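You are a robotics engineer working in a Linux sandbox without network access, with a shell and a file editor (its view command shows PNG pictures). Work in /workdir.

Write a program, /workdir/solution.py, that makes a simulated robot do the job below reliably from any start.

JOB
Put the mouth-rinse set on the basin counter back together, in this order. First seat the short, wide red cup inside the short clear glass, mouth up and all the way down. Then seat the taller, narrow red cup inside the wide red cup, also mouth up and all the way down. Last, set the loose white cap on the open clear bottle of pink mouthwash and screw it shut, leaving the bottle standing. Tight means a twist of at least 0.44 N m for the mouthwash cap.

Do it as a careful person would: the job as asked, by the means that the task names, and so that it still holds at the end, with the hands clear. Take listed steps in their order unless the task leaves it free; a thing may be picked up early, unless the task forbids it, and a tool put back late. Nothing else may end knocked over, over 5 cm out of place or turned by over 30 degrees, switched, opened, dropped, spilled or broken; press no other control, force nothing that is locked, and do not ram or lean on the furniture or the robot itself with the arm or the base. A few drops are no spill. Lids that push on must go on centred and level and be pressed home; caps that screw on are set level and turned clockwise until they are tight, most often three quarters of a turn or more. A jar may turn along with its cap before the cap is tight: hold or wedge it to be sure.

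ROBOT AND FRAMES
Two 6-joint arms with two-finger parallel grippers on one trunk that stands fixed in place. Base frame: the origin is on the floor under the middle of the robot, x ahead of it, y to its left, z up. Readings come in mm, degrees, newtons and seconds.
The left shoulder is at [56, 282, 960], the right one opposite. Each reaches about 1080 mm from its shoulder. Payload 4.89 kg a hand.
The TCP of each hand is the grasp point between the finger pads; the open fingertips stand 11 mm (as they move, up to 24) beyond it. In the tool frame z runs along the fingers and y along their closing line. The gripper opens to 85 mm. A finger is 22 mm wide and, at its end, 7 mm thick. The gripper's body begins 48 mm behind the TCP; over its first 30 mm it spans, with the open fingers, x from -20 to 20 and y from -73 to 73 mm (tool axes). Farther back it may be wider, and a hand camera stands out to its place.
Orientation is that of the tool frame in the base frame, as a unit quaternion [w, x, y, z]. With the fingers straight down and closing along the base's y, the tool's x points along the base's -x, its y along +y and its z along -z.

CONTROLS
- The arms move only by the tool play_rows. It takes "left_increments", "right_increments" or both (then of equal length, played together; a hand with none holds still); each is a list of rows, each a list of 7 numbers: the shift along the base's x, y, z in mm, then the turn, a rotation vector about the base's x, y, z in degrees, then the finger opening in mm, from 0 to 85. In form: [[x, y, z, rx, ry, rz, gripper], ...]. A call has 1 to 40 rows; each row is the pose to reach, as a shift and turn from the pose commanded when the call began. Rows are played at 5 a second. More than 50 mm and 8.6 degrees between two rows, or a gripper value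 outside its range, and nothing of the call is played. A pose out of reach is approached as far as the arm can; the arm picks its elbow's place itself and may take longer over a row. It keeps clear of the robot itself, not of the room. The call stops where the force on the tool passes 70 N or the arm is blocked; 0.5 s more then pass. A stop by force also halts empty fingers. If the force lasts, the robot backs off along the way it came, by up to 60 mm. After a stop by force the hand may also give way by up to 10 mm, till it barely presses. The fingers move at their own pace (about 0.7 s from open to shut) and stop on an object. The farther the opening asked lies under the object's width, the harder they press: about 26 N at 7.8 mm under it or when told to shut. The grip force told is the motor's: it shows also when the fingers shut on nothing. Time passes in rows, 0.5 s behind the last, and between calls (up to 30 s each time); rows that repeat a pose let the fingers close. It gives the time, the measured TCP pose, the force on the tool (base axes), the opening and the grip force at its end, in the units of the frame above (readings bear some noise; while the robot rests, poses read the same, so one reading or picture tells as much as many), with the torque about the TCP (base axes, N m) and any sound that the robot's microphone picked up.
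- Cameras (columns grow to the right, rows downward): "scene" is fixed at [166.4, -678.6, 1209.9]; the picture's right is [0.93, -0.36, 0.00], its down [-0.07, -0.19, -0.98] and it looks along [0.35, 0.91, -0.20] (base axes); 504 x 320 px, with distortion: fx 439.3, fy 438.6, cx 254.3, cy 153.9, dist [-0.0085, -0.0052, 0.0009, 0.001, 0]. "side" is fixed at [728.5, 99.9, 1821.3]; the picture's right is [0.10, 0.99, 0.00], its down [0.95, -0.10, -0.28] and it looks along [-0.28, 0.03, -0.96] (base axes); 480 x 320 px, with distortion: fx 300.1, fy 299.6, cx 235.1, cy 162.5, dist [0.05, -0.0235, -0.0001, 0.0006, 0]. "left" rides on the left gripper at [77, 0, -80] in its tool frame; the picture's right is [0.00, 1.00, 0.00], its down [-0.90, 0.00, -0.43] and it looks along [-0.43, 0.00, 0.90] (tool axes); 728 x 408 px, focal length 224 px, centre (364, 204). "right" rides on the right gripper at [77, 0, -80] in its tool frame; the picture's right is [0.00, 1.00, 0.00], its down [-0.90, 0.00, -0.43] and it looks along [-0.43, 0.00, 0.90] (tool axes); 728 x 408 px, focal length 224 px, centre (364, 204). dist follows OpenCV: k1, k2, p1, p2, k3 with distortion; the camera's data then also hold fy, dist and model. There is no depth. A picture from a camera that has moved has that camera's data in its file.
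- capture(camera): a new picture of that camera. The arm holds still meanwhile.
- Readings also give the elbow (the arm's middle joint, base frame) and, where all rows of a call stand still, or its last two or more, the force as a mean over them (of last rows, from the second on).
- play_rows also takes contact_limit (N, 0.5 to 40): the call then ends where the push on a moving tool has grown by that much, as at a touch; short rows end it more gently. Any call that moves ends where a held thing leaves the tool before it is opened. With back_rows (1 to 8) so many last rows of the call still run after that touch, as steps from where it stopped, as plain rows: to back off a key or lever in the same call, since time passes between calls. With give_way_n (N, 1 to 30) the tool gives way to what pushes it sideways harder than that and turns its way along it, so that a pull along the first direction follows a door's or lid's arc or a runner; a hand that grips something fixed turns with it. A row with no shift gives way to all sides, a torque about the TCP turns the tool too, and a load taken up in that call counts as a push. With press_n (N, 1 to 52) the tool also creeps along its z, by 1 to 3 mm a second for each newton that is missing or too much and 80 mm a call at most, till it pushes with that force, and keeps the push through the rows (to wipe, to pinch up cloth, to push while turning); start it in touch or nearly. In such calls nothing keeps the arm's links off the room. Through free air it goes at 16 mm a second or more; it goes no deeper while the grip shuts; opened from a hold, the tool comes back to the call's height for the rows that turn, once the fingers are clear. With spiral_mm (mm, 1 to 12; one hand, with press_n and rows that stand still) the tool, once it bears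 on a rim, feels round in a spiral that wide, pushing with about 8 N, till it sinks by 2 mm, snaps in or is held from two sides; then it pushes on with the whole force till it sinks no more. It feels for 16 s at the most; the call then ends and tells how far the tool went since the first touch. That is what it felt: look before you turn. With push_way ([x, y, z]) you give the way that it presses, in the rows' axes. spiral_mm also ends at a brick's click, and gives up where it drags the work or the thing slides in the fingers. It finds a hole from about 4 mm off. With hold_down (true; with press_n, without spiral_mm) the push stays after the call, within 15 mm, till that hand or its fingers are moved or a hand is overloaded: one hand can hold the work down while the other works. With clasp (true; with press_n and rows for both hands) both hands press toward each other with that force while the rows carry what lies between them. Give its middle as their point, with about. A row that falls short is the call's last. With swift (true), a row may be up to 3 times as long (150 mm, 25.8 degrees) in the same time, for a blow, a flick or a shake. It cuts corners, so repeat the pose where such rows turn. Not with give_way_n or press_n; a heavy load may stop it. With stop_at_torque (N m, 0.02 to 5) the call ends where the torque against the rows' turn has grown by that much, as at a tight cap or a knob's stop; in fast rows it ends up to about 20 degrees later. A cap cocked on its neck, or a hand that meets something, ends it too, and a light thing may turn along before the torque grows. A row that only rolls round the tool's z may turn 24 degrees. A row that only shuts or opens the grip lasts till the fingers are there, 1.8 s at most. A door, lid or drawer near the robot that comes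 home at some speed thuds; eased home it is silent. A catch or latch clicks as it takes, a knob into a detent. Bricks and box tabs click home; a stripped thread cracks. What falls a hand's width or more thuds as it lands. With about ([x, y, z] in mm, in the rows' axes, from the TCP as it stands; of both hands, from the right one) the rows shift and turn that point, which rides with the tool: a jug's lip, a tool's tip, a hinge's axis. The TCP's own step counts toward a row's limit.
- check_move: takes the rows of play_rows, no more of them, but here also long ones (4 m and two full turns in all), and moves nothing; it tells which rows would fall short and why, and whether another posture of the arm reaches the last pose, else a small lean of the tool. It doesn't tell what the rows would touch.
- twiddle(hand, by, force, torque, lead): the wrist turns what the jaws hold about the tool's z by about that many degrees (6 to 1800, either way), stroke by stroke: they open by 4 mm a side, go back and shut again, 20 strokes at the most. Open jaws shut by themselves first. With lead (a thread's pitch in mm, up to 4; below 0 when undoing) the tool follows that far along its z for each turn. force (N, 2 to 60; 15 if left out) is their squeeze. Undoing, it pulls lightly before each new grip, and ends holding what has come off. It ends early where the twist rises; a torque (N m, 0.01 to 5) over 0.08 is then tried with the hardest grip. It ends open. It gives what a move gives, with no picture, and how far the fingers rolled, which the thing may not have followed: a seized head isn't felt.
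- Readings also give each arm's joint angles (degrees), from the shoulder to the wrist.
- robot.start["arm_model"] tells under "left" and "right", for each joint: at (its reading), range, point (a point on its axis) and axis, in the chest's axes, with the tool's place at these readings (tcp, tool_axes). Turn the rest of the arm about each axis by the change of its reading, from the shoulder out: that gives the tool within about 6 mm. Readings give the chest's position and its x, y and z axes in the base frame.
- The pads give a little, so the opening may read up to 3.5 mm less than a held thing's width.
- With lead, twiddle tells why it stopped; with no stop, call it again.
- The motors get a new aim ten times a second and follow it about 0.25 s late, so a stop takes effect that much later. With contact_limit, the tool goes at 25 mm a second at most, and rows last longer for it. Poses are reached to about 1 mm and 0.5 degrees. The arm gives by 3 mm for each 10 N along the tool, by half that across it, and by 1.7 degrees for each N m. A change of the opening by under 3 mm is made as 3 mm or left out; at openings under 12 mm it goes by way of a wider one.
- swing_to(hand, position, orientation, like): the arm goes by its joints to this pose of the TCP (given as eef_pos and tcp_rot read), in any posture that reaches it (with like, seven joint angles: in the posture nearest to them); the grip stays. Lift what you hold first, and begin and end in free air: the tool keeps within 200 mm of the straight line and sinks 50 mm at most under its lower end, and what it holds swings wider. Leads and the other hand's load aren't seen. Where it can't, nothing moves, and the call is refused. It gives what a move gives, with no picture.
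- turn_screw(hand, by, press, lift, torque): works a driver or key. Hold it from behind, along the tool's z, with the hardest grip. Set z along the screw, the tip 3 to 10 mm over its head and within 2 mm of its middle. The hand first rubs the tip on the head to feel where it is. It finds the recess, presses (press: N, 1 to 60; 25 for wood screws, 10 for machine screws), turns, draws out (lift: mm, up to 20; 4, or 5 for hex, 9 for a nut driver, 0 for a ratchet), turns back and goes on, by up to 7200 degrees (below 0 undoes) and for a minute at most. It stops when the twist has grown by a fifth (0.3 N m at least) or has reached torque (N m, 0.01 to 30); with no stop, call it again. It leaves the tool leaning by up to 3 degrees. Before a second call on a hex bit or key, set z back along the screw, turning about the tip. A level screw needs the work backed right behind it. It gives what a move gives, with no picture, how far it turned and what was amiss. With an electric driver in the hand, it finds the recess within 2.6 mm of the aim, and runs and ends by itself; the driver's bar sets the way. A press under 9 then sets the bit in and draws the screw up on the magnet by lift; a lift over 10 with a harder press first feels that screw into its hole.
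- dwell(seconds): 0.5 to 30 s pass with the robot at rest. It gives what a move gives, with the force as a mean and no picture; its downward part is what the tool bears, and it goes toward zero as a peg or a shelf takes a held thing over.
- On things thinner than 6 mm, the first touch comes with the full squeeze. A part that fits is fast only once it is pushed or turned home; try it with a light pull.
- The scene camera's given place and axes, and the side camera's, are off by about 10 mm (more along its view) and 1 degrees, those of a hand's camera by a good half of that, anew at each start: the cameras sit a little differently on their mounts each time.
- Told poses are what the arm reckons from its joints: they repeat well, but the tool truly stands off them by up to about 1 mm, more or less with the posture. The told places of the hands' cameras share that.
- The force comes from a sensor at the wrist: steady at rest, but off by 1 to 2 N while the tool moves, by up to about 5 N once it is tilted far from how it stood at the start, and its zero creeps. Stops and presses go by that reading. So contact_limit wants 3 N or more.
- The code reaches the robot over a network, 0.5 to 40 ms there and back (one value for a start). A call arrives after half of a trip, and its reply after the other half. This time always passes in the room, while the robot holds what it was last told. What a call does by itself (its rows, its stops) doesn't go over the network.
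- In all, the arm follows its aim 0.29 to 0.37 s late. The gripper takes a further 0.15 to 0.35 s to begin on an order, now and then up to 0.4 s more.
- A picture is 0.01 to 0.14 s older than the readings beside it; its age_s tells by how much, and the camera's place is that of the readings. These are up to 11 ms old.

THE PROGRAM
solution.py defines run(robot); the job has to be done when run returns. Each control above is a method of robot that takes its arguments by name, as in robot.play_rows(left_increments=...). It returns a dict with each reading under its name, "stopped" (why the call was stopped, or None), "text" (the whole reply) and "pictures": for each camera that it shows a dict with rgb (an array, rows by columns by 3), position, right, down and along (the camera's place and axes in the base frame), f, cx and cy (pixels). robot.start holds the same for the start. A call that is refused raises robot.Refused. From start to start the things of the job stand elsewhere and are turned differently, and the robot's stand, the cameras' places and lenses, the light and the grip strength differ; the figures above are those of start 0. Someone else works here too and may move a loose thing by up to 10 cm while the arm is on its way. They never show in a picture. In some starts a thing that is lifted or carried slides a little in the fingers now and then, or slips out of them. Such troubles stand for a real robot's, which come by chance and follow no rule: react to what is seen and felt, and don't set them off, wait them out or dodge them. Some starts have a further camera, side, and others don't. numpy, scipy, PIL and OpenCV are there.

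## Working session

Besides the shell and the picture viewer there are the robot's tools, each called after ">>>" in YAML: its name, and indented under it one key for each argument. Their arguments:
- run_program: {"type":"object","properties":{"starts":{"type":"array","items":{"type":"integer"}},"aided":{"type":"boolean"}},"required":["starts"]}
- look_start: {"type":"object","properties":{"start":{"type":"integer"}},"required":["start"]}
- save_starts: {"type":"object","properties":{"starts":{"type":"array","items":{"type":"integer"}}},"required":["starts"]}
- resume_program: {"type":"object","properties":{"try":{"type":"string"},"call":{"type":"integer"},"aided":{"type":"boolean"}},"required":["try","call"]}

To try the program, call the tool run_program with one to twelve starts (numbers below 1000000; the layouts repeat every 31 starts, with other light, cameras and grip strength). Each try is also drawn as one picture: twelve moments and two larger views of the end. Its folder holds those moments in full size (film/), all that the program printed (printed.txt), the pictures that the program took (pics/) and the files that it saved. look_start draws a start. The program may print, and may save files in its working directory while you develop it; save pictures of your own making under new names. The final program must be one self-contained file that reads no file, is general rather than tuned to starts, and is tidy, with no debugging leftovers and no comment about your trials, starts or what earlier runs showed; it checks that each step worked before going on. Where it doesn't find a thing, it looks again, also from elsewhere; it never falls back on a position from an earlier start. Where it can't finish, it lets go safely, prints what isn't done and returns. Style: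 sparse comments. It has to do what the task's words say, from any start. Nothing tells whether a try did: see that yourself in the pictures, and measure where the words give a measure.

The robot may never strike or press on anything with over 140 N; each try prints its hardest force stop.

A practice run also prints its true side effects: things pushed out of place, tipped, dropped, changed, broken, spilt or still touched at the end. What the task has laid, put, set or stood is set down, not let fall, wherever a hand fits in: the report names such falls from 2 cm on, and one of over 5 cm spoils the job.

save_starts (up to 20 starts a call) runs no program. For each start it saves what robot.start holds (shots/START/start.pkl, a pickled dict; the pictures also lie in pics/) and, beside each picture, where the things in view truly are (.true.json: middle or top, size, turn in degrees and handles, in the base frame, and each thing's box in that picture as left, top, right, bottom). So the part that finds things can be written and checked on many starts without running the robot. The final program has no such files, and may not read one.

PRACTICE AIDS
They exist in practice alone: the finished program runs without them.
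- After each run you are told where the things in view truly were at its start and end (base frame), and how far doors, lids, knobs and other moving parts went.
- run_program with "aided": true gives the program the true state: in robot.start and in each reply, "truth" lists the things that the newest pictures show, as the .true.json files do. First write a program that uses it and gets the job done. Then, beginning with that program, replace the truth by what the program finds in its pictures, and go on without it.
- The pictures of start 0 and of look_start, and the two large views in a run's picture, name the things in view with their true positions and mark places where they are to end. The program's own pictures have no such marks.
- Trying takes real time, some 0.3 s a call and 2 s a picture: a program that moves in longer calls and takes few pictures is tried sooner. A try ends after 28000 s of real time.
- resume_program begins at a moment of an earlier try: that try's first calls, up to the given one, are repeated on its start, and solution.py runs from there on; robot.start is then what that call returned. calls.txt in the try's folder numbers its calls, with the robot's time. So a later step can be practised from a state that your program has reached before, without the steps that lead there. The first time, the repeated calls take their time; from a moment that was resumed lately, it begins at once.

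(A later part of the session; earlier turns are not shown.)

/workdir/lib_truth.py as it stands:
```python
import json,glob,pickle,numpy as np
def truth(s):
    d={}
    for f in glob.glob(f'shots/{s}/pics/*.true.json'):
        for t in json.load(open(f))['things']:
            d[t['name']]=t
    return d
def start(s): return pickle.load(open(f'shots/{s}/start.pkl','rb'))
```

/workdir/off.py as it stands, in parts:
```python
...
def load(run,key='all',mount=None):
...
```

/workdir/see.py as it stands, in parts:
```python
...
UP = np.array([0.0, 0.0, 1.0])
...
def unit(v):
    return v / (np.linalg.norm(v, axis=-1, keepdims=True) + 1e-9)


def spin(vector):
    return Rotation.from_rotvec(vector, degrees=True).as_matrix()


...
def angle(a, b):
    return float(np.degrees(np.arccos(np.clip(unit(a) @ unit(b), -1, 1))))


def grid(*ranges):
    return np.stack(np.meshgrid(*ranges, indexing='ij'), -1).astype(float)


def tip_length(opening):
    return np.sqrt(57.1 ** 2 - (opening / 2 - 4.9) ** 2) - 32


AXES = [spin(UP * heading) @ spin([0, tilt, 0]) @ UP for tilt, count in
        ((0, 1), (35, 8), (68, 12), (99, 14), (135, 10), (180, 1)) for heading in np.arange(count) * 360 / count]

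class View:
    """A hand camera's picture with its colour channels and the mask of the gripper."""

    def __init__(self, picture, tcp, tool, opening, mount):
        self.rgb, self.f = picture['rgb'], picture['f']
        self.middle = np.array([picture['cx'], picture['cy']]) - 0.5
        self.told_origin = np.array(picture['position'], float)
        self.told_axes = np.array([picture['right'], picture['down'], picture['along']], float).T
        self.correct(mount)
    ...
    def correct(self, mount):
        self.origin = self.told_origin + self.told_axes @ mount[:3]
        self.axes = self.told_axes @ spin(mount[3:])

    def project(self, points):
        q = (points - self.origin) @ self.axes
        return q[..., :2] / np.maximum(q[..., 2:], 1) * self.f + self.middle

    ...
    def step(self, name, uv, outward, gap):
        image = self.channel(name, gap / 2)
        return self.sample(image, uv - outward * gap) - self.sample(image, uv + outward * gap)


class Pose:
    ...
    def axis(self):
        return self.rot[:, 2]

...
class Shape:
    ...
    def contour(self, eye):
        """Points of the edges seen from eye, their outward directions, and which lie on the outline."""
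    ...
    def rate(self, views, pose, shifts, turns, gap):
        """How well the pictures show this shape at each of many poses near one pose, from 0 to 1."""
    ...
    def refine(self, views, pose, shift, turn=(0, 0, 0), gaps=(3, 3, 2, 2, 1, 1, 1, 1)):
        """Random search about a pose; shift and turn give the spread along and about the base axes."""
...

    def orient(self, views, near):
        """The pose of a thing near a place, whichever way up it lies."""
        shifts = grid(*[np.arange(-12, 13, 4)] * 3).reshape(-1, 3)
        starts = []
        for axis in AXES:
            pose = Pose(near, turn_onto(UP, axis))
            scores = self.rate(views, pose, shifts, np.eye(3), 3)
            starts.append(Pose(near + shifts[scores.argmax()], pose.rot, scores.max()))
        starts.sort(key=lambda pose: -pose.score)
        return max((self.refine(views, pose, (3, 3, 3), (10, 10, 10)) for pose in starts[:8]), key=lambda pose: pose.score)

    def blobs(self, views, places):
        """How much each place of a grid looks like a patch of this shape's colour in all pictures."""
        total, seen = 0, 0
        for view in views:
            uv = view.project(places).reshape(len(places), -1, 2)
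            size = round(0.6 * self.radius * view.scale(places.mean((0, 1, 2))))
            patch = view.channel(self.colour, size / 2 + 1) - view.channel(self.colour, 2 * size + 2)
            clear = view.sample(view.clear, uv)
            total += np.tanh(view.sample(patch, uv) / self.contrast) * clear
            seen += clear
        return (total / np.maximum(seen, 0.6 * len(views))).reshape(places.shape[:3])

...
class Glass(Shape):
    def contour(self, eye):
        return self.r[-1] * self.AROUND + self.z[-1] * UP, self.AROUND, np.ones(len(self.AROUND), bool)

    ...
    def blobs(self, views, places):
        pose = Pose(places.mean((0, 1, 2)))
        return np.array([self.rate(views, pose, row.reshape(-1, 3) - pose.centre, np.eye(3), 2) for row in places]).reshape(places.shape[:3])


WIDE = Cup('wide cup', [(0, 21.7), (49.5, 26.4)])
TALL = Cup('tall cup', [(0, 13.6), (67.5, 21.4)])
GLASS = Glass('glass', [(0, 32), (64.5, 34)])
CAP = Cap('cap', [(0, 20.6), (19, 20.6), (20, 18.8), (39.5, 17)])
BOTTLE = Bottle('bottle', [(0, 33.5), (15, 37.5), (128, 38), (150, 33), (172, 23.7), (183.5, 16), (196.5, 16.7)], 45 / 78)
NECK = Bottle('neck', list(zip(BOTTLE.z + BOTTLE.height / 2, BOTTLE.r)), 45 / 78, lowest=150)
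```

```bash
cd /workdir && cat > act.py <<'EOF'


def calibrate(views):
    """The camera's offset on its mount, from features that several pictures share."""
    features = []
    for view in views:
        grey = cv2.createCLAHE(2.0, (6, 4)).apply(cv2.cvtColor(view.rgb, cv2.COLOR_RGB2GRAY))
        points, codes = cv2.SIFT_create(1500, contrastThreshold=0.02).detectAndCompute(grey, np.uint8(view.clear))
        rays = np.c_[(np.array([p.pt for p in points]) - view.middle) / view.f, np.ones(len(points))]
        features.append((rays, np.sqrt(codes / codes.sum(1, keepdims=True))))
    pairs = [(i, j, features[i][0][a.queryIdx], features[j][0][a.trainIdx])
             for i, j in itertools.combinations(range(len(views)), 2)
             for a, b in cv2.BFMatcher().knnMatch(features[i][1], features[j][1], 2) if a.distance < 0.8 * b.distance]
    first, second, ray_a, ray_b = map(np.array, zip(*pairs))

    def misses(mount):
        for view in views:
            view.correct(mount)
        origins, axes = np.array([v.origin for v in views]), np.array([v.axes for v in views])
        a, b = np.einsum('nij,nj->ni', axes[first], ray_a), np.einsum('nij,nj->ni', axes[second], ray_b)
        base = origins[second] - origins[first]
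        lines = [np.einsum('nji,nj->ni', axes[k], np.cross(base, ray))[:, :2] for k, ray in ((first, b), (second, a))]
        return views[0].f * (a * np.cross(base, b)).sum(1) / (np.linalg.norm(np.hstack(lines), axis=1) + 1e-9)

    mount = np.zeros(6)
    likely = abs(misses(mount)) < 10
    for scale in (3, 1, 0.5):
        mount = least_squares(lambda m: np.r_[misses(m)[likely], m[:3] / 15, m[3:] / 1.5], mount, loss='cauchy', f_scale=scale).x
    misses(mount)
    return mount


DOWN = np.diag([-1.0, 1.0, -1.0])
AHEAD = np.array([1.0, 0.0, 0.0])
CAMERA, CAMERA_AXIS = np.array([77, 0, -80]), np.array([-0.43, 0, 0.9])
PARKED = np.array([400, 380, 1240])
LEVEL_WRIST = np.array([-8, -12, 0, 113, 11, -74, 0])
SWEEP = [(0, 0, 0, 400), (-20, 40, 25, 350), (0, 85, 5, 390), (60, 40, -20, 430),
         (40, 0, 30, 370), (60, -40, -20, 430), (0, -85, 5, 390), (-60, -40, 25, 350)]
SWEEP_CENTRES = [(560, -10, 820), (540, 150, 820), (580, -150, 820)]
FOUND = {WIDE: 0.55, TALL: 0.55, GLASS: 0.42, CAP: 0.36, BOTTLE: 0.36}
SPREAD = {WIDE: 31, TALL: 19}
FLOOR = {WIDE: 5, TALL: 9}
CAP_ON_THREAD = 207
TIGHT = 0.6


class Unfinished(Exception):
    pass


class Mishap(Exception):
    pass


def facing(yaw, pitch=0):
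    """The tool pointing down; a negative pitch leans the wrist toward the camera's side."""
    return spin(UP * yaw) @ spin([0, pitch, 0]) @ DOWN


def heading(v):
    return float(np.degrees(np.arctan2(v[1], v[0])))


def apart(a, b):
    return float(np.linalg.norm((a - b)[:2]))


class Hand:
    def __init__(self, robot, readings, side):
        self.robot, self.readings, self.side = robot, readings, side
        self.model = robot.start['arm_model'][side]
        self.grip, self.load, self.mount = 85.0, None, np.zeros(6)

    def read(self, name):
        return np.array(self.readings[f'{self.side}_{name}'], float)

    @property
    def pos(self):
        return self.read('eef_pos')

    @property
    def rot(self):
        return Rotation.from_quat(np.roll(self.read('tcp_rot'), -1)).as_matrix()

    @property
    def opening(self):
        return float(self.read('opening'))

    def forward(self, joints):
        rot, shift, points = np.eye(3), np.array(self.readings['chest position'], float), []
        turns = spin(np.array(self.model['axis']) * (joints - np.array(self.model['at']))[:, None])
        for point, turn in zip(np.array(self.model['point']), turns):
            points.append(rot @ point + shift)
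            shift, rot = rot @ (point - turn @ point) + shift, rot @ turn
        return rot @ self.model['tcp'] + shift, rot @ np.array(self.model['tool_axes']).T, np.array(points)

    def bearing(self, pos):
        return heading(pos - np.array(self.model['point'][0]))

    def wrist(self, pos, rot):
        """Points along the forearm and wrist at a pose, or None if it is out of easy reach."""
        def miss(joints):
            there, turned, _ = self.forward(joints)
            return np.r_[there - pos, 200 * Rotation.from_matrix(turned @ rot.T).as_rotvec(), joints[2]]

        swing = self.bearing(pos) - 10
        roll = (swing - heading(rot[:, 1]) + 270) % 360 - 180
        fit = least_squares(miss, [swing, 25, 0, 80, 105, 90, roll], method='lm', max_nfev=160)
        if fit.cost > 0.5 or not 14 < fit.x[3] < 155 or not 20 < fit.x[5] < 160 or abs(fit.x[6]) > 165:
            return None
        points = self.forward(fit.x)[2]
        return np.array([0.7 * points[4] + 0.3 * points[3], 1.3 * points[4] - 0.3 * points[5], points[4], points[5], points[6]])

    def play(self, rows, **options):
        rows = [[*map(float, row), float(self.grip)] for row in rows]
        self.readings.update(self.robot.play_rows(**{f'{self.side}_increments': rows}, **options))
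        stopped = self.readings['stopped']
        if self.load and stopped and 'left the tool' in stopped:
            self.load = None
            raise Mishap('the thing in the hand slipped out')
        return stopped

    def move(self, pos, rot=None, step=40, rest=1, **options):
        turn = Rotation.from_matrix((self.rot if rot is None else rot) @ self.rot.T).as_rotvec(degrees=True)
        whole = np.r_[pos - self.pos, turn]
        count = int(np.clip(max(np.linalg.norm(whole[:3]) / step, np.linalg.norm(turn) / 8) + 1, 1, 38))
        return self.play([whole * min(k / count, 1) for k in range(1, count + rest + 1)], **options)

    def go(self, pos, rot=None, step=40, rest=1):
        if self.move(pos, rot, step, rest) and self.move(pos, rot, step, rest, contact_limit=8):
            raise Mishap('the way is blocked')

    def feel(self, pos, step=3):
        """Moves slowly toward a place; true if it touched something on the way."""
        return bool(self.move(pos, step=step, contact_limit=4))

    def fingers(self, opening):
        self.grip = opening
        self.play([np.zeros(6)] * 4)

    def twist(self, degrees, rate, **options):
        count = int(np.ceil(degrees / rate))
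        return self.play([np.r_[0, 0, 0, -UP * degrees * k / count] for k in range(1, count + 1)], **options)

    def swing(self, joints):
        """Changes the wrist's posture in legs short enough for swing_to."""
        start = self.read('joint angles')
        for part in (0.25, 0.5, 0.75, 1):
            like = start + (joints - start) * part
            pos, rot, _ = self.forward(like)
            self.readings.update(self.robot.swing_to(hand=self.side, position=pos.tolist(), like=like.tolist(),
                                                     orientation=np.roll(Rotation.from_matrix(rot).as_quat(), 1).tolist()))

    def take(self, shape, pose):
        self.load = shape, Pose((pose.centre - self.pos) @ self.rot, self.rot.T @ pose.rot)

    def carried(self):
        inner = self.load[1]
        return Pose(self.pos + self.rot @ inner.centre, self.rot @ inner.rot)

    def look(self):
        picture = self.robot.capture(camera=self.side)['pictures'][self.side]
        return View(picture, self.pos, self.rot, self.opening, self.mount)


class Job:
    def __init__(self, robot):
        readings = dict(robot.start)
        self.left, self.right = Hand(robot, readings, 'left'), Hand(robot, readings, 'right')
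        self.things, self.spots = {}, []
        self.level, self.upright_wrist = None, None

    def standing(self, shape, place, floor=0):
        return np.array([place[0], place[1], self.level + floor + shape.height / 2])

    def risk(self, hand, pos, rot, opening, spare=None, back=np.inf):
        """How far the hand would intrude on the counter, the known things and the crowded row by the wall."""
        wrist = hand.wrist(pos, rot)
        if wrist is None:
            return np.inf
        half = opening / 2
        pairs = [(half + 4, 4, 9), (half + 6, -18, 12), (half + 16, -42, 18), (half / 2 + 32, -68, 20)]
        balls = np.array([(0, s * y, z, r) for y, z, r in pairs for s in (-1, 1)] + [(0, 0, -88, 38), (0, 0, -135, 42), (77, 0, -88, 26)])
        centres = np.vstack([pos + balls[:, :3] @ rot.T, wrist]) - UP * self.level
        radii = np.r_[balls[:, 3], [46] * len(wrist)]
        back = min(back, self.things[BOTTLE].centre[0] + 20)
        gaps = [np.maximum(back - centres[:, 0], centres[:, 2] - 220) - radii,
                (centres[:, 2] - radii)[6 if pos[2] > self.level else len(balls):]]
        for shape, pose in self.things.items():
            if shape is not spare:
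                slim = shape.radius * shape.stretch[0]
                for side in {slim - shape.radius, shape.radius - slim}:
                    beside = np.linalg.norm((centres - pose.centre - side * pose.rot[:, 1])[:, :2], axis=1) - slim
                    above = centres[:, 2] - (pose.centre[2] + shape.height / 2 - self.level)
                    gaps.append(np.hypot(beside.clip(0), above.clip(0)) + np.maximum(beside, above).clip(None, 0) - radii)
        return float(((10 - np.concatenate(gaps)).clip(0) ** 2).sum() / 10)

    def best(self, options, opening, **context):
        """The safest of (penalty, hand, position, orientation, ...) options."""
        chosen, least = None, np.inf
        for option in sorted(options, key=lambda o: o[0]):
            if option[0] < least:
                cost = option[0] + self.risk(*option[1:4], opening, **context)
                if cost < least:
                    chosen, least = option[1:], cost
        if chosen is None:
            raise Mishap('the place is out of reach')
        return chosen

    def travel(self, hand, pos, rot):
        """Goes above the small things and in front of the tall ones."""
        start = hand.pos
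        height = self.level + 115 + (hand.load[0].height - 20 if hand.load else 0)
        if start[2] < height - 10 and (apart(start, pos) > 12 or angle(hand.rot[:, 1], rot[:, 1]) > 20):
            start = start + hand.rot[:, 2] * (height - start[2]) / min(hand.rot[2, 2], -0.9) if hand.rot[2, 2] < -0.8 else np.r_[start[:2], height]
            hand.go(start, rest=0)
        end = np.r_[pos[:2], max(pos[2], min(height, start[2]))]
        lane = self.things[BOTTLE].centre[0] - 110
        if min(start[2], end[2]) < self.level + 240 and max(start[0], end[0]) > lane and np.linalg.norm(start - end) > 60:
            if start[0] > lane:
                hand.go(np.r_[lane, start[1:]], rest=0)
            self.turn_to(hand, np.r_[min(end[0], lane), end[1:]], rot, rest=0)
        self.turn_to(hand, end, rot, rest=2)
        if end[2] > pos[2] + 1:
            hand.go(pos, rot, step=25, rest=2)

    @staticmethod
    def turn_to(hand, pos, rot, rest):
        if angle(hand.rot[:, 1], rot[:, 1]) > 100:
            hand.go((hand.pos + pos) / 2, facing(hand.bearing(pos) - 10), rest=0)
        hand.go(pos, rot, rest=rest)

    def sweep(self, centre):
        views = []
        for ahead, yaw, pitch, distance in SWEEP:
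            rot = facing(yaw, pitch)
            self.right.move(centre + ahead * AHEAD - rot @ (CAMERA + distance * CAMERA_AXIS), rot, rest=2)
            views.append(self.right.look())
        return views

    def views_of(self, point, distance, angles):
        views = []
        for yaw, pitch in angles:
            rot = facing(yaw, pitch)
            for away in distance + np.arange(0, 220, 20):
                pos = point - rot @ (CAMERA + away * CAMERA_AXIS)
                if pos[2] > self.level + 110 and self.risk(self.right, pos, rot, self.right.grip) < 3:
                    self.travel(self.right, pos, rot)
                    views.append(self.right.look())
                    break
        return views

    def places(self, heights, near=None):
        if near is None:
            return grid(np.arange(240, 921, 5), np.arange(-320, 521, 5), heights)
        return grid(near[0] + np.arange(-150, 151, 4), near[1] + np.arange(-150, 151, 4), heights)

    def upright(self, shape, views, near=None):
        """The best match for a thing that stands on the counter."""
        heights = [self.level + h for h in ((40, 80, 120) if shape is BOTTLE else (shape.height / 2,))]
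        turn = (0, 0, 12 if shape is BOTTLE else 0)
        poses = [shape.refine(views, Pose(self.standing(shape, guess)), (5, 5, 0), turn)
                 for guess in shape.guesses(views, self.places(heights, near), 5)]
        others = [pose for other, pose in self.things.items() if other is not shape]
        poses = [pose for pose in poses if all(apart(pose.centre, other.centre) > 25 for other in others)]
        return max(poses, key=lambda pose: pose.score, default=Pose(np.zeros(3)))

    def survey(self):
        self.left.go(PARKED, DOWN)
        views = []
        for centre in SWEEP_CENTRES:
            views += self.sweep(np.array(centre))
            self.right.mount = calibrate(views)
            feet = []
            for cup in (WIDE, TALL):
                guesses = cup.guesses(views, self.places(centre[2] + np.arange(-60, 121, 15)), 3)
                poses = [cup.refine(views, cup.refine(views, Pose(guess), (6, 6, 12)), (2, 2, 3)) for guess in guesses]
                feet += [pose.centre[2] - cup.height / 2 for pose in poses if pose.score > FOUND[cup] + 0.12]
            if feet:
                self.level = float(np.median(feet))
                for shape in (WIDE, TALL, CAP, GLASS, BOTTLE):
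                    pose = self.upright(shape, views)
                    if pose.score > FOUND[shape]:
                        self.things[shape] = pose
            if len(self.things) == len(FOUND):
                self.spots = [self.things[shape].centre for shape in (CAP, WIDE, TALL)]
                return
        raise Unfinished('not found: ' + ', '.join(shape.name for shape in FOUND if shape not in self.things))

    def any_way_up(self, shape, views, near=None):
        """The best match for a thing that stands or lies on the counter, or lies in the basin."""
        if shape in (GLASS, BOTTLE):
            return self.upright(shape, views, near)
        others = [pose for other, pose in self.things.items() if other is not shape]
        poses = []
        for guess in shape.guesses(views, self.places([self.level + shape.height / 2 + 3], near), 3):
            poses.append(shape.rest_on(views, guess, self.level))
        for guess in shape.guesses(views, self.places(self.level + np.arange(-140, 1, 10), near), 2):
            pose = shape.orient(views, guess)
            if pose.centre[2] < self.level + 8:
                poses.append(pose)
        poses = [p for p in poses if all(np.linalg.norm(p.centre - other.centre) > 25 for other in others)]
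        return max(poses, key=lambda pose: pose.score, default=Pose(np.zeros(3)))

    def find(self, shape):
        """Looks for a thing where it was last seen, then all over the counter."""
        self.right.grip = 85
        last = self.things[shape].centre
        for centre in [None] + SWEEP_CENTRES:
            if centre is None:
                views = self.views_of(np.r_[last[:2], self.level], 330, [(0, 0), (60, -5), (-50, -5), (20, 20)])
            else:
                self.travel(self.right, np.array(centre) + 280 * UP, DOWN)
                views = self.sweep(np.array(centre))
            if len(views) < 2:
                continue
            pose = self.any_way_up(shape, views)
            if pose.score > 0.7 * FOUND[shape] and self.inspect(shape, pose.centre):
                return
        raise Unfinished(f'the {shape.name} is lost')

    def inspect(self, shape, near):
        views = self.views_of(near, 250, [(0, -10), (70, -5), (35, 15), (-45, -5)])
        pose = self.any_way_up(shape, views, near) if len(views) > 1 else Pose(near)
        if pose.score > FOUND[shape]:
            self.things[shape] = pose
        return pose.score > FOUND[shape]

    def in_place(self, shape):
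        """One more look at a standing thing; true if it is still where it was."""
        view, old = self.right.look(), self.things[shape]
        if self.right.load:
            view.hide(self.right.load[0], self.right.carried())
        pose = shape.refine([view], old, (3, 3, 0))
        if pose.score < FOUND[shape] or apart(pose.centre, old.centre) > 4:
            pose = max(pose, self.upright(shape, [view], old.centre), key=lambda p: p.score)
        if pose.score < FOUND[shape]:
            raise Mishap(f'the {shape.name} is not where it was')
        self.things[shape] = pose
        return apart(pose.centre, old.centre) < 3

    def reach_for(self, shape, above, opening, stances):
        """Brings the open or shut fingers to a standing thing, looking again on the way down."""
        hand = self.right
        hand.grip = opening
        for _ in range(6):
            pos = self.things[shape].centre + UP * above
            _, _, rot = self.best([(cost, hand, pos, facing(yaw, pitch)) for cost, yaw, pitch in stances], opening, spare=shape)
            self.travel(hand, pos - 105 * rot[:, 2], rot)
            if not self.in_place(shape):
                continue
            hand.go(self.things[shape].centre + UP * above - 52 * rot[:, 2], rot, step=25, rest=2)
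            if not self.in_place(shape):
                continue
            pos = self.things[shape].centre + UP * above
            hand.go(pos - 42 * rot[:, 2], rot)
            if hand.feel(pos, step=5) and np.linalg.norm(hand.pos - pos) > 4:
                raise Mishap(f'the fingers met something on the way to the {shape.name}')
            return
        raise Mishap(f'the {shape.name} does not keep still')

    def stand_up(self, shape):
        """Takes a fallen thing by its sides and sets it on a free spot, turned toward upright."""
        pose = self.things[shape]
        sunk = pose.centre[2] < self.level + 8
        opening = min(85, 2 * shape.radius + 20)
        options = []
        for hand, lean, side, way in itertools.product((self.right, self.left), (0, 15, 30), range(0, 360, 45), (-1, 1)):
            along = spin(UP * side) @ spin([0, lean, 0]) @ -UP
            across = way * unit(np.cross(along, pose.axis + 0.02 * spin(UP * side) @ AHEAD))
            rot = np.c_[np.cross(across, along), across, along]
            tips = [(x, y, tip_length(2 * shape.radius)) for x in (-11, 11) for y in (-opening / 2 - 7, opening / 2 + 7)]
            lift = max(2, -(tips @ rot[2]).min() - shape.radius + 3)
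            pitch, short = self.righting(rot.T @ pose.axis)
            options.append((short / 3 + lift + 60 * abs(across[2]) * (not sunk) + 5 * (hand is self.left), hand, pose.centre - lift * along, rot, pitch))
        hand, pos, rot, pitch = self.best(options, opening, spare=shape, back=pose.centre[0] + 40 if sunk else np.inf)
        if hand is self.left:
            self.travel(self.right, PARKED * [1, -0.7, 0.9], DOWN)
        try:
            hand.grip = opening
            self.travel(hand, pos - rot[:, 2] * (self.level + 120 - pos[2]) / -rot[2, 2], rot)
            hand.go(pos - 55 * rot[:, 2], rot, step=25)
            if hand.feel(pos, step=5):
                hand.go(hand.pos - 4 * rot[:, 2])
            hand.fingers(0 if shape is CAP else shape.r.sum() - 1)
            if shape is CAP and hand.opening < 25:
                raise Mishap('the fingers missed the cap')
            hand.take(shape, pose)
            self.put_down(hand, pitch)
        finally:
            if hand is self.left:
                self.stow_left()
        if not self.inspect(shape, self.things[shape].centre):
            raise Mishap(f'the {shape.name} rolled away')

    @staticmethod
    def righting(axis):
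        """The pitch at which to set down a thing with this axis in the tool frame, and the turn still lacking."""
        needed = np.degrees(np.arctan2(axis[0], -axis[2]))
        for lacking in (0, 90, -90, 180, -180):
            pitch = np.clip(needed - lacking, -30, 62)
            if abs(needed - lacking - pitch) < (25 if lacking == 0 else 45):
                return pitch, abs(needed - pitch) + 60 * (lacking != 0)

    def put_down(self, hand, pitch):
        shape, inner = hand.load
        options = []
        for rank, spot in enumerate(self.spots):
            crowd = sum(max(0, other.radius + 55 - apart(spot, pose.centre)) for other, pose in self.things.items() if other is not shape)
            for turn in range(-60, 61, 20):
                rot = facing(hand.bearing(spot) + turn, pitch)
                options.append((10 * rank + 3 * crowd + abs(turn) / 10, hand, self.standing(shape, spot) - rot @ inner.centre, rot))
        _, pos, rot = self.best(options, hand.opening + 20, spare=shape)
        self.travel(hand, pos + 35 * UP, rot)
        hand.feel(pos - 25 * UP, step=2)
        self.things[shape], hand.load = hand.carried(), None
        hand.fingers(min(85, hand.opening + 24))
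        hand.go(hand.pos + 100 * UP, step=25)

    def stow_left(self):
        hand = self.left
        if self.upright_wrist is not None:
            hand.fingers(85)
            hand.go(hand.pos - 110 * hand.rot[:, 2], step=20)
            hand.go(hand.pos + 130 * UP)
            hand.go(*hand.forward(LEVEL_WRIST)[:2])
            self.upright_wrist = None
        else:
            self.travel(hand, PARKED, DOWN)

    def attempt(self, shape, step):
        """Carries out a step with a loose thing, finding it and standing it up again after a mishap."""
        lost = False
        for _ in range(8):
            try:
                if self.right.load:
                    self.put_down(self.right, self.righting(self.right.load[1].axis)[0])
                if lost:
                    self.find(shape)
                for _ in range(5):
                    pose = self.things[shape]
                    if pose.tilt < 20 and pose.centre[2] > self.level + 8:
                        return step()
                    self.stand_up(shape)
            except Mishap as mishap:
                print(f'{mishap}; trying again')
                lost = True
        raise Unfinished(f'the {shape.name} could not be put in its place')

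    def nest(self, cup, vessel):
        hand = self.right
        stances = [(abs(yaw) / 10 - pitch, yaw, pitch) for yaw in range(-75, 76, 15) for pitch in (0, -8, -15)]
        self.reach_for(cup, cup.height / 2 + 4, 0, stances)
        hand.fingers(SPREAD[cup])
        hand.take(cup, Pose(np.r_[hand.pos[:2], self.things[cup].centre[2]]))
        hand.go(hand.pos + 40 * UP, step=15, rest=2)
        for _ in range(4):
            inner = self.check_load()
            seat = self.standing(cup, self.things[vessel].centre, FLOOR[cup])
            rots = [spin(UP * (yaw - heading(hand.rot[:, 1]) + 90)) @ hand.rot for yaw in range(-75, 76, 15)]
            _, pos, rot = self.best([(abs(heading(r[:, 1]) - 90) / 10, hand, seat - r @ inner.centre, r) for r in rots], SPREAD[cup], spare=cup)
            clear = self.things[GLASS].centre[2] + GLASS.height / 2 + cup.height / 2 + 10 - seat[2]
            aside = np.sign((hand.pos - pos) @ rot[:, 1]) * rot[:, 1]
            self.travel(hand, pos + (clear + 35) * UP + 75 * aside, rot)
            if not self.in_place(vessel):
                continue
            pos = self.standing(cup, self.things[vessel].centre, FLOOR[cup]) - rot @ self.check_load().centre
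            hand.go(pos + (clear + 20) * UP, rot, step=25, rest=0)
            hand.go(pos + clear * UP, rot, step=15)
            if hand.feel(pos - 10 * UP, step=2.5) and hand.pos[2] < pos[2] + 9:
                break
            hand.go(pos + (clear + 20) * UP, step=15)
        else:
            raise Mishap(f'the {cup.name} does not go in')
        self.things[cup], hand.load = Pose(self.standing(cup, hand.carried().centre, FLOOR[cup])), None
        hand.fingers(0)
        hand.go(hand.pos - 45 * rot[:, 2], step=10)
        if not self.seated(cup, vessel):
            raise Mishap(f'the {cup.name} is not seated')

    def check_load(self):
        """Looks at how the thing sits in the hand."""
        hand = self.right
        shape = hand.load[0]
        pose = shape.refine([hand.look()], hand.carried(), (2, 2, 3), (3, 3, 0))
        if pose.score < 0.7 * FOUND[shape]:
            hand.load = None
            raise Mishap(f'the {shape.name} is not in the hand')
        hand.take(shape, pose)
        return hand.load[1]

    def seated(self, cup, vessel):
        views = self.views_of(self.things[cup].centre, 240, [(0, -15), (65, -10), (-55, -10)])
        pose = cup.refine(views, self.things[cup], (3, 3, 3), (3, 3, 0))
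        glass = GLASS.refine(views, self.things[GLASS], (3, 3, 0))
        sunk = pose.centre[2] - self.standing(cup, pose.centre, FLOOR[cup])[2]
        if pose.score < 0.6 * FOUND[cup] or sunk > 4 or pose.tilt > 7 or apart(pose.centre, glass.centre) > 14:
            return False
        self.things[cup], self.things[GLASS] = Pose(self.standing(cup, pose.centre, FLOOR[cup])), glass
        return True

    def measure_bottle(self, whole):
        self.right.grip = 70
        for _ in range(3):
            old = self.things[BOTTLE]
            views = self.views_of(old.centre + 65 * UP, 190, [(-60, -8), (-25, -15), (15, -15), (60, -10)])
            pose = BOTTLE.refine(views, old, (3, 3, 1), (0, 0, 6)) if whole else old
            pose = NECK.refine(views, pose, (2, 2, 1))
            if len(views) > 1 and pose.score > FOUND[BOTTLE]:
                self.things[BOTTLE] = pose
                return views
            self.find(BOTTLE)
        raise Unfinished('the bottle cannot be made out')

    def cap_stance(self):
        """The yaw and the least lean with which the hand reaches the cap on the bottle through a whole stroke."""
        over = np.r_[self.things[BOTTLE].centre[:2], self.level + CAP_ON_THREAD + 32]
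        yaw = self.right.bearing(over) - 10
        for pitch in (0, -5, -10, -15, -20):
            if all(self.right.wrist(over, facing(yaw + turn, pitch)) is not None for turn in (-45, 45)):
                return yaw, pitch
        raise Unfinished('the bottle is out of reach')

    def set_cap(self):
        hand = self.right
        self.measure_bottle(whole=True)
        yaw, pitch = self.cap_stance()
        self.reach_for(CAP, 7, 66, [(abs(turn - 15) / 10, turn, pitch) for turn in range(-75, 91, 15)])
        hand.fingers(0)
        if not 37 < hand.opening < 45:
            hand.fingers(66)
            raise Mishap('the fingers missed the cap')
        hand.take(CAP, Pose(np.r_[hand.pos[:2], self.things[CAP].centre[2]]))
        hand.look()
        rot = facing(yaw + 20, pitch)
        seat = np.r_[self.things[BOTTLE].centre[:2], self.level + CAP_ON_THREAD]
        pos = seat - rot @ hand.load[1].centre
        before = pos + 95 * unit((hand.pos - pos) * [1, 1, 0])
        self.travel(hand, np.r_[before[:2], self.level + 135], rot)
        hand.go(before + 32 * UP, rot, rest=0)
        hand.go(pos + 24 * UP, rot, step=25, rest=2)
        hand.look()
        for shift in [(0, 0, 0)] + [spin(UP * a) @ AHEAD * 2.5 for a in range(0, 360, 60)]:
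            hand.go(pos + shift + 17 * UP, rot, step=10, rest=2)
            hand.feel(pos + shift - 8 * UP, step=1.5)
            if abs(hand.pos[2] - pos[2]) < 4:
                break
            hand.go(np.r_[hand.pos[:2], pos[2] + 17], step=5)
        else:
            raise Mishap('the cap does not go onto the neck')
        self.things[CAP], hand.load = hand.carried(), None
        hand.twist(50, 5, press_n=5, push_way=[0, 0, -1], stop_at_torque=0.2)
        hand.fingers(62)
        hand.go(hand.pos + 50 * UP - 25 * spin(UP * yaw) @ AHEAD, facing(yaw, -12), step=15)

    def hold_bottle(self):
        hand, bottle = self.left, self.things[BOTTLE]
        self.upright_wrist = hand.read('joint angles')
        hand.swing(LEVEL_WRIST)
        rot = spin(UP * (heading(bottle.rot[:, 0]) - 5)) @ np.array([[0, 0, 1], [0, -1, 0], [1, 0, 0]])
        pos = np.r_[bottle.centre[:2], self.level + 126] + 7 * rot[:, 2]
        hand.grip = 85
        hand.go(pos - 130 * rot[:, 2] + 110 * UP, rot)
        hand.go(pos - 70 * rot[:, 2], rot, step=25, rest=2)
        if hand.feel(pos, step=5) and np.linalg.norm(hand.pos - pos) > 6:
            raise Unfinished('the fingers do not pass round the bottle')
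        hand.fingers(0)
        if hand.opening < 65:
            raise Unfinished('the bottle is not held')

    def tighten(self):
        hand = self.right
        views = self.measure_bottle(whole=False)
        cap = CAP.refine(views, Pose(np.r_[self.things[BOTTLE].centre[:2], self.level + CAP_ON_THREAD]), (2, 2, 2), (2, 2, 0))
        self.things[CAP] = cap
        yaw, pitch = self.cap_stance()
        pos = np.r_[cap.centre[:2], self.level + CAP_ON_THREAD + 7]
        hand.grip = 60
        hand.go(pos + 45 * UP - 12 * spin(UP * yaw) @ AHEAD, facing(yaw + 45, pitch - 5))
        hand.go(pos + 28 * UP, facing(yaw + 45, pitch), step=10)
        hand.feel(pos, step=5)
        for _ in range(9):
            hand.fingers(0)
            zero = hand.read('torque')[2]
            if hand.twist(90, 4, press_n=5, push_way=[0, 0, -1], stop_at_torque=0.25):
                for _ in range(12):
                    if hand.read('torque')[2] - zero > TIGHT:
                        return hand.read('torque')[2] - zero
                    hand.twist(3, 1.5)
            pos[2] = hand.pos[2]
            hand.fingers(56)
            hand.go(pos + 0.5 * UP, facing(yaw + 45, pitch), rest=2)
        raise Unfinished('the cap does not get tight')

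    def withdraw(self):
        hand = self.right
        hand.fingers(62)
        hand.go(hand.pos + 22 * UP, step=10, rest=0)
        hand.go(hand.pos + [-30, -10, 28], step=15, rest=0)
        hand.go(hand.pos + [-130, -130, 60], facing(0))
        self.stow_left()


def run(robot):
    job = Job(robot)
    try:
        job.survey()
        job.attempt(WIDE, lambda: job.nest(WIDE, GLASS))
        job.attempt(TALL, lambda: job.nest(TALL, WIDE))
        job.attempt(CAP, job.set_cap)
        job.hold_bottle()
        torque = job.tighten()
        job.withdraw()
        print(f'Done: both cups are seated and the cap is shut with {torque:.2f} N m.')
    except (Unfinished, Mishap, robot.Refused) as problem:
        print(f'Not finished: {problem}.')
EOF
python3 - <<'EOF'
s=open('see.py').read()
s=s.replace('''    def project(self, points):''','''    def hide(self, shape, pose):
        points, normals, _ = shape.contour((self.origin - pose.centre) @ pose.rot)
        cv2.fillConvexPoly(self.clear, cv2.convexHull(np.int32(self.project(pose.centre + (points + 3 * normals) @ pose.rot.T))), 0)

    def project(self, points):''')
old=s[s.index("    def orient("):s.index("    def blobs(self, views, places):\n        \"\"\"How")]
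new='''    def search(self, views, poses, shifts, shift, turn):
        starts = []
        for pose in poses:
            scores = self.rate(views, pose, shifts, np.eye(3), 3)
            starts.append(Pose(pose.centre + shifts[scores.argmax()], pose.rot, scores.max()))
        starts.sort(key=lambda start: -start.score)
        return max((self.refine(views, start, shift, turn) for start in starts[:6]), key=lambda pose: pose.score)

    def orient(self, views, near):
        """The pose of a thing near a place, whichever way up it is."""
        poses = [Pose(near, spin(UP * 360 * k / count) @ spin([0, tilt, 0]))
                 for tilt, count in ((0, 1), (35, 8), (68, 12), (99, 14), (135, 10), (180, 1)) for k in range(count)]
        return self.search(views, poses, grid(*[np.arange(-12, 13, 4)] * 3).reshape(-1, 3), (3, 3, 3), (10, 10, 10))

    def rest_on(self, views, near, level):
        """The pose of a thing that stands, lies or is upside down on a flat top."""
        lying = 90 + np.degrees(np.arctan2(self.r[0] - self.r[-1], self.height)) * (1.7 if self.creases else 1)
        ways = [(0, 0, self.height / 2), (0, 180, self.height / 2)] + [(yaw, lying, self.r[:2].mean()) for yaw in range(0, 360, 20)]
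        poses = [Pose([near[0], near[1], level + z], spin(UP * yaw) @ spin([0, tilt, 0])) for yaw, tilt, z in ways]
        return self.search(views, poses, grid(*[np.arange(-18, 19, 3)] * 2, [0]).reshape(-1, 3), (2, 2, 0.3), (0, 0, 8))

'''
s=s.replace(old,new)
old=s[s.index("AXES = ["):s.index("class View:")]
s=s.replace(old,'')
open('see.py','w').write(s)
EOF
cat > dev.py <<'EOF'


# ---- development logging only ----
import pickle, traceback, time as _time
np.set_printoptions(precision=1, suppress=True, linewidth=200)
_LOG, _T, _CTX = [], {}, []
_NAMES = {WIDE: 'wide rinse cup', TALL: 'tall rinse cup', GLASS: 'short glass', CAP: 'mouthwash cap', BOTTLE: 'mouthwash bottle'}
class _Spy:
    def __init__(s, robot): s.r = robot; s.start = robot.start; s.Refused = robot.Refused; s.last = dict(robot.start); s.n = 0
    def __getattr__(s, name):
        def call(**kw):
            r = getattr(s.r, name)(**kw); s.n += 1
            _T.update({t['name']: t for t in r.get('truth') or []})
            if name == 'capture':
                _LOG.append(('/'.join(_CTX[-2:]), kw['camera'], r['pictures'][kw['camera']], {k: v for k, v in s.last.items() if k not in ('pictures', 'truth', 'arm_model')}, r.get('truth')))
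            else:
                s.last.update(r); side = 'left' if 'left_increments' in kw or kw.get('hand') == 'left' else 'right'
                extra = [l for l in r['text'].split('\n') if l.startswith('heard')]
                if r['stopped'] or extra or 'stop_at_torque' in kw or _CTX[-1:] == ['tighten'] or 'contact_limit' in kw:
                    c, o = _T.get('mouthwash cap'), _T.get('mouthwash bottle')
                    more = (c['centre'], c['tilt'], c['yaw'], o['centre'], o['tilt'], o['yaw']) if c and o and _CTX[-1] in ('tighten', 'set_cap', 'hold_bottle') else ''
                    print(f"   [{s.n}] {side[0]}", r[side + '_eef_pos'], 'F', r[side + '_wrist_force'], 'Tz', r[side + '_torque'][2], 'op', r['right_opening'], r['left_opening'], (r['stopped'] or '')[11:75], *extra, *more)
            return r
        return call
def _wrap(name):
    f = getattr(Job, name)
    def g(self, *a, **k):
        _CTX.append(name); spy = self.right.robot; res = '!'
        try:
            res = f(self, *a, **k); return res
        finally:
            _CTX.pop()
            shapes = [x for x in a[:1] if isinstance(x, Shape)] or {'survey': list(self.things), 'measure_bottle': [BOTTLE], 'tighten': [CAP]}.get(name, [])
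            out = []
            for x in shapes:
                p = res if isinstance(res, Pose) else self.things.get(x); t = _T.get(_NAMES[x])
                if p: out.append(f"{x.name} {p.centre} t{p.tilt:.0f} s{p.score:.2f}" + (f" err {p.centre - t['centre']} t{t['tilt']}" if t else ''))
            if name == 'check_load' and self.right.load:
                x = self.right.load[0]; p = self.right.carried(); t = _T.get(_NAMES[x])
                out.append(f"{res.centre} t{p.tilt:.0f}" + (f" err {p.centre - t['centre']} t{t['tilt']}" if t else ''))
            if name == 'survey': out.append(f'level {self.level} mount {self.right.mount}')
            if name == 'reach_for': out.append(f'yaw {heading(self.right.rot[:, 1]) - 90:.0f} lean {angle(self.right.rot[:, 2], -UP):.0f}')
            print(f"{spy.last['time']:.0f}s [{spy.n}] #{len(_LOG)} {' ' * len(_CTX)}{name}", res if isinstance(res, (bool, np.bool_, str, float)) else '', ' | '.join(out))
    setattr(Job, name, g)
for _n in 'survey find inspect any_way_up in_place reach_for stand_up put_down nest check_load seated measure_bottle set_cap hold_bottle tighten withdraw'.split():
    if hasattr(Job, _n): _wrap(_n)
_run = run
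def run(robot):
    try: _run(_Spy(robot))
    finally: pickle.dump(_LOG, open('log.pkl', 'wb'))
EOF
cat > build.sh <<'EOF'
#!/bin/sh
cat see.py act.py > final.py
if [ "$1" = final ]; then cp final.py solution.py; else cat final.py dev.py $1 > solution.py; fi
python3 -m py_compile solution.py
EOF
chmod +x build.sh; ./build.sh; cat > t11.py <<'EOF'
from final import *
from lib_truth import *
import time
class R: start=start(0)
j=Job(R); h=j.right
for p,r in [((780,21,1063),facing(20)),((830,-27,1063),facing(20,-5)),((830,-27,1063),facing(65,-10)),((400,150,850),facing(40,60)),((400,150,850),facing(180,-20)),((400,150,850),facing(-100,-20)),((306,26,880),DOWN),((665,325,716),facing(50,-20))]:
    t=time.time(); w=h.wrist(np.array(p,float),r); print(p,None if w is None else w.round().tolist(),round(time.time()-t,3))
print(spin(UP*0) @ np.array([[0, 0, 1], [0, -1, 0], [1, 0, 0]]), (spin([0,-90,0])@spin(UP*180)@DOWN).round())
for t in (-30,0,60): print(t,[j.righting(facing(0,t).T@np.array(a)) for a in [(0,0,1),(-1,0,0),(1,0,0),(0,0,-1.)]])
EOF
python3 t11.py
```

```text
(780, 21, 1063) [[632.0, -177.0, 1269.0], [750.0, -170.0, 1305.0], [736.0, -134.0, 1305.0], [687.0, -17.0, 1305.0], [780.0, 21.0, 1205.0]] 0.015
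(830, -27, 1063) [[647.0, -221.0, 1265.0], [767.0, -222.0, 1295.0], [755.0, -186.0, 1295.0], [715.0, -65.0, 1295.0], [818.0, -31.0, 1204.0]] 0.011
(830, -27, 1063) [[640.0, -246.0, 1269.0], [762.0, -251.0, 1290.0], [752.0, -214.0, 1290.0], [717.0, -92.0, 1290.0], [820.0, -49.0, 1203.0]] 0.01
(400, 150, 850) [[534.0, 76.0, 1060.0], [644.0, 134.0, 1057.0], [616.0, 160.0, 1057.0], [525.0, 249.0, 1057.0], [494.0, 229.0, 921.0]] 0.012
(400, 150, 850) [[422.0, -78.0, 1161.0], [523.0, -37.0, 1103.0], [497.0, -9.0, 1103.0], [412.0, 85.0, 1103.0], [449.0, 150.0, 983.0]] 0.008
(400, 150, 850) [[387.0, -5.0, 1159.0], [483.0, 54.0, 1108.0], [453.0, 78.0, 1108.0], [354.0, 157.0, 1108.0], [408.0, 198.0, 983.0]] 0.008
(306, 26, 880) [[265.0, -199.0, 1198.0], [355.0, -161.0, 1122.0], [328.0, -134.0, 1122.0], [236.0, -46.0, 1122.0], [306.0, 26.0, 1022.0]] 0.009
(665, 325, 716) [[547.0, 32.0, 956.0], [653.0, 76.0, 909.0], [627.0, 104.0, 909.0], [542.0, 198.0, 909.0], [634.0, 288.0, 849.0]] 0.01
[[ 0.  0.  1.]
 [ 0. -1.  0.]
 [ 1.  0.  0.]] [[ 0. -0.  1.]
 [-0. -1.  0.]
 [ 1. -0. -0.]]
-30 [(np.float64(-29.999999999999996), np.float64(0.0)), (np.float64(60.00000000000001), np.float64(0.0)), (np.float64(-30.0), np.float64(150.0)), (np.float64(60.0), np.float64(150.0))]
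0 [(np.float64(0.0), np.float64(0.0)), (np.float64(0.0), np.float64(150.0)), (np.float64(0.0), np.float64(150.0)), (np.float64(62.0), np.float64(178.0))]
60 [(np.float64(59.99999999999999), np.float64(0.0)), (np.float64(59.99999999999997), np.float64(150.0)), (np.float64(-30.0), np.float64(1.0658141036401503e-14)), (np.float64(-30.0), np.float64(150.0))]
```

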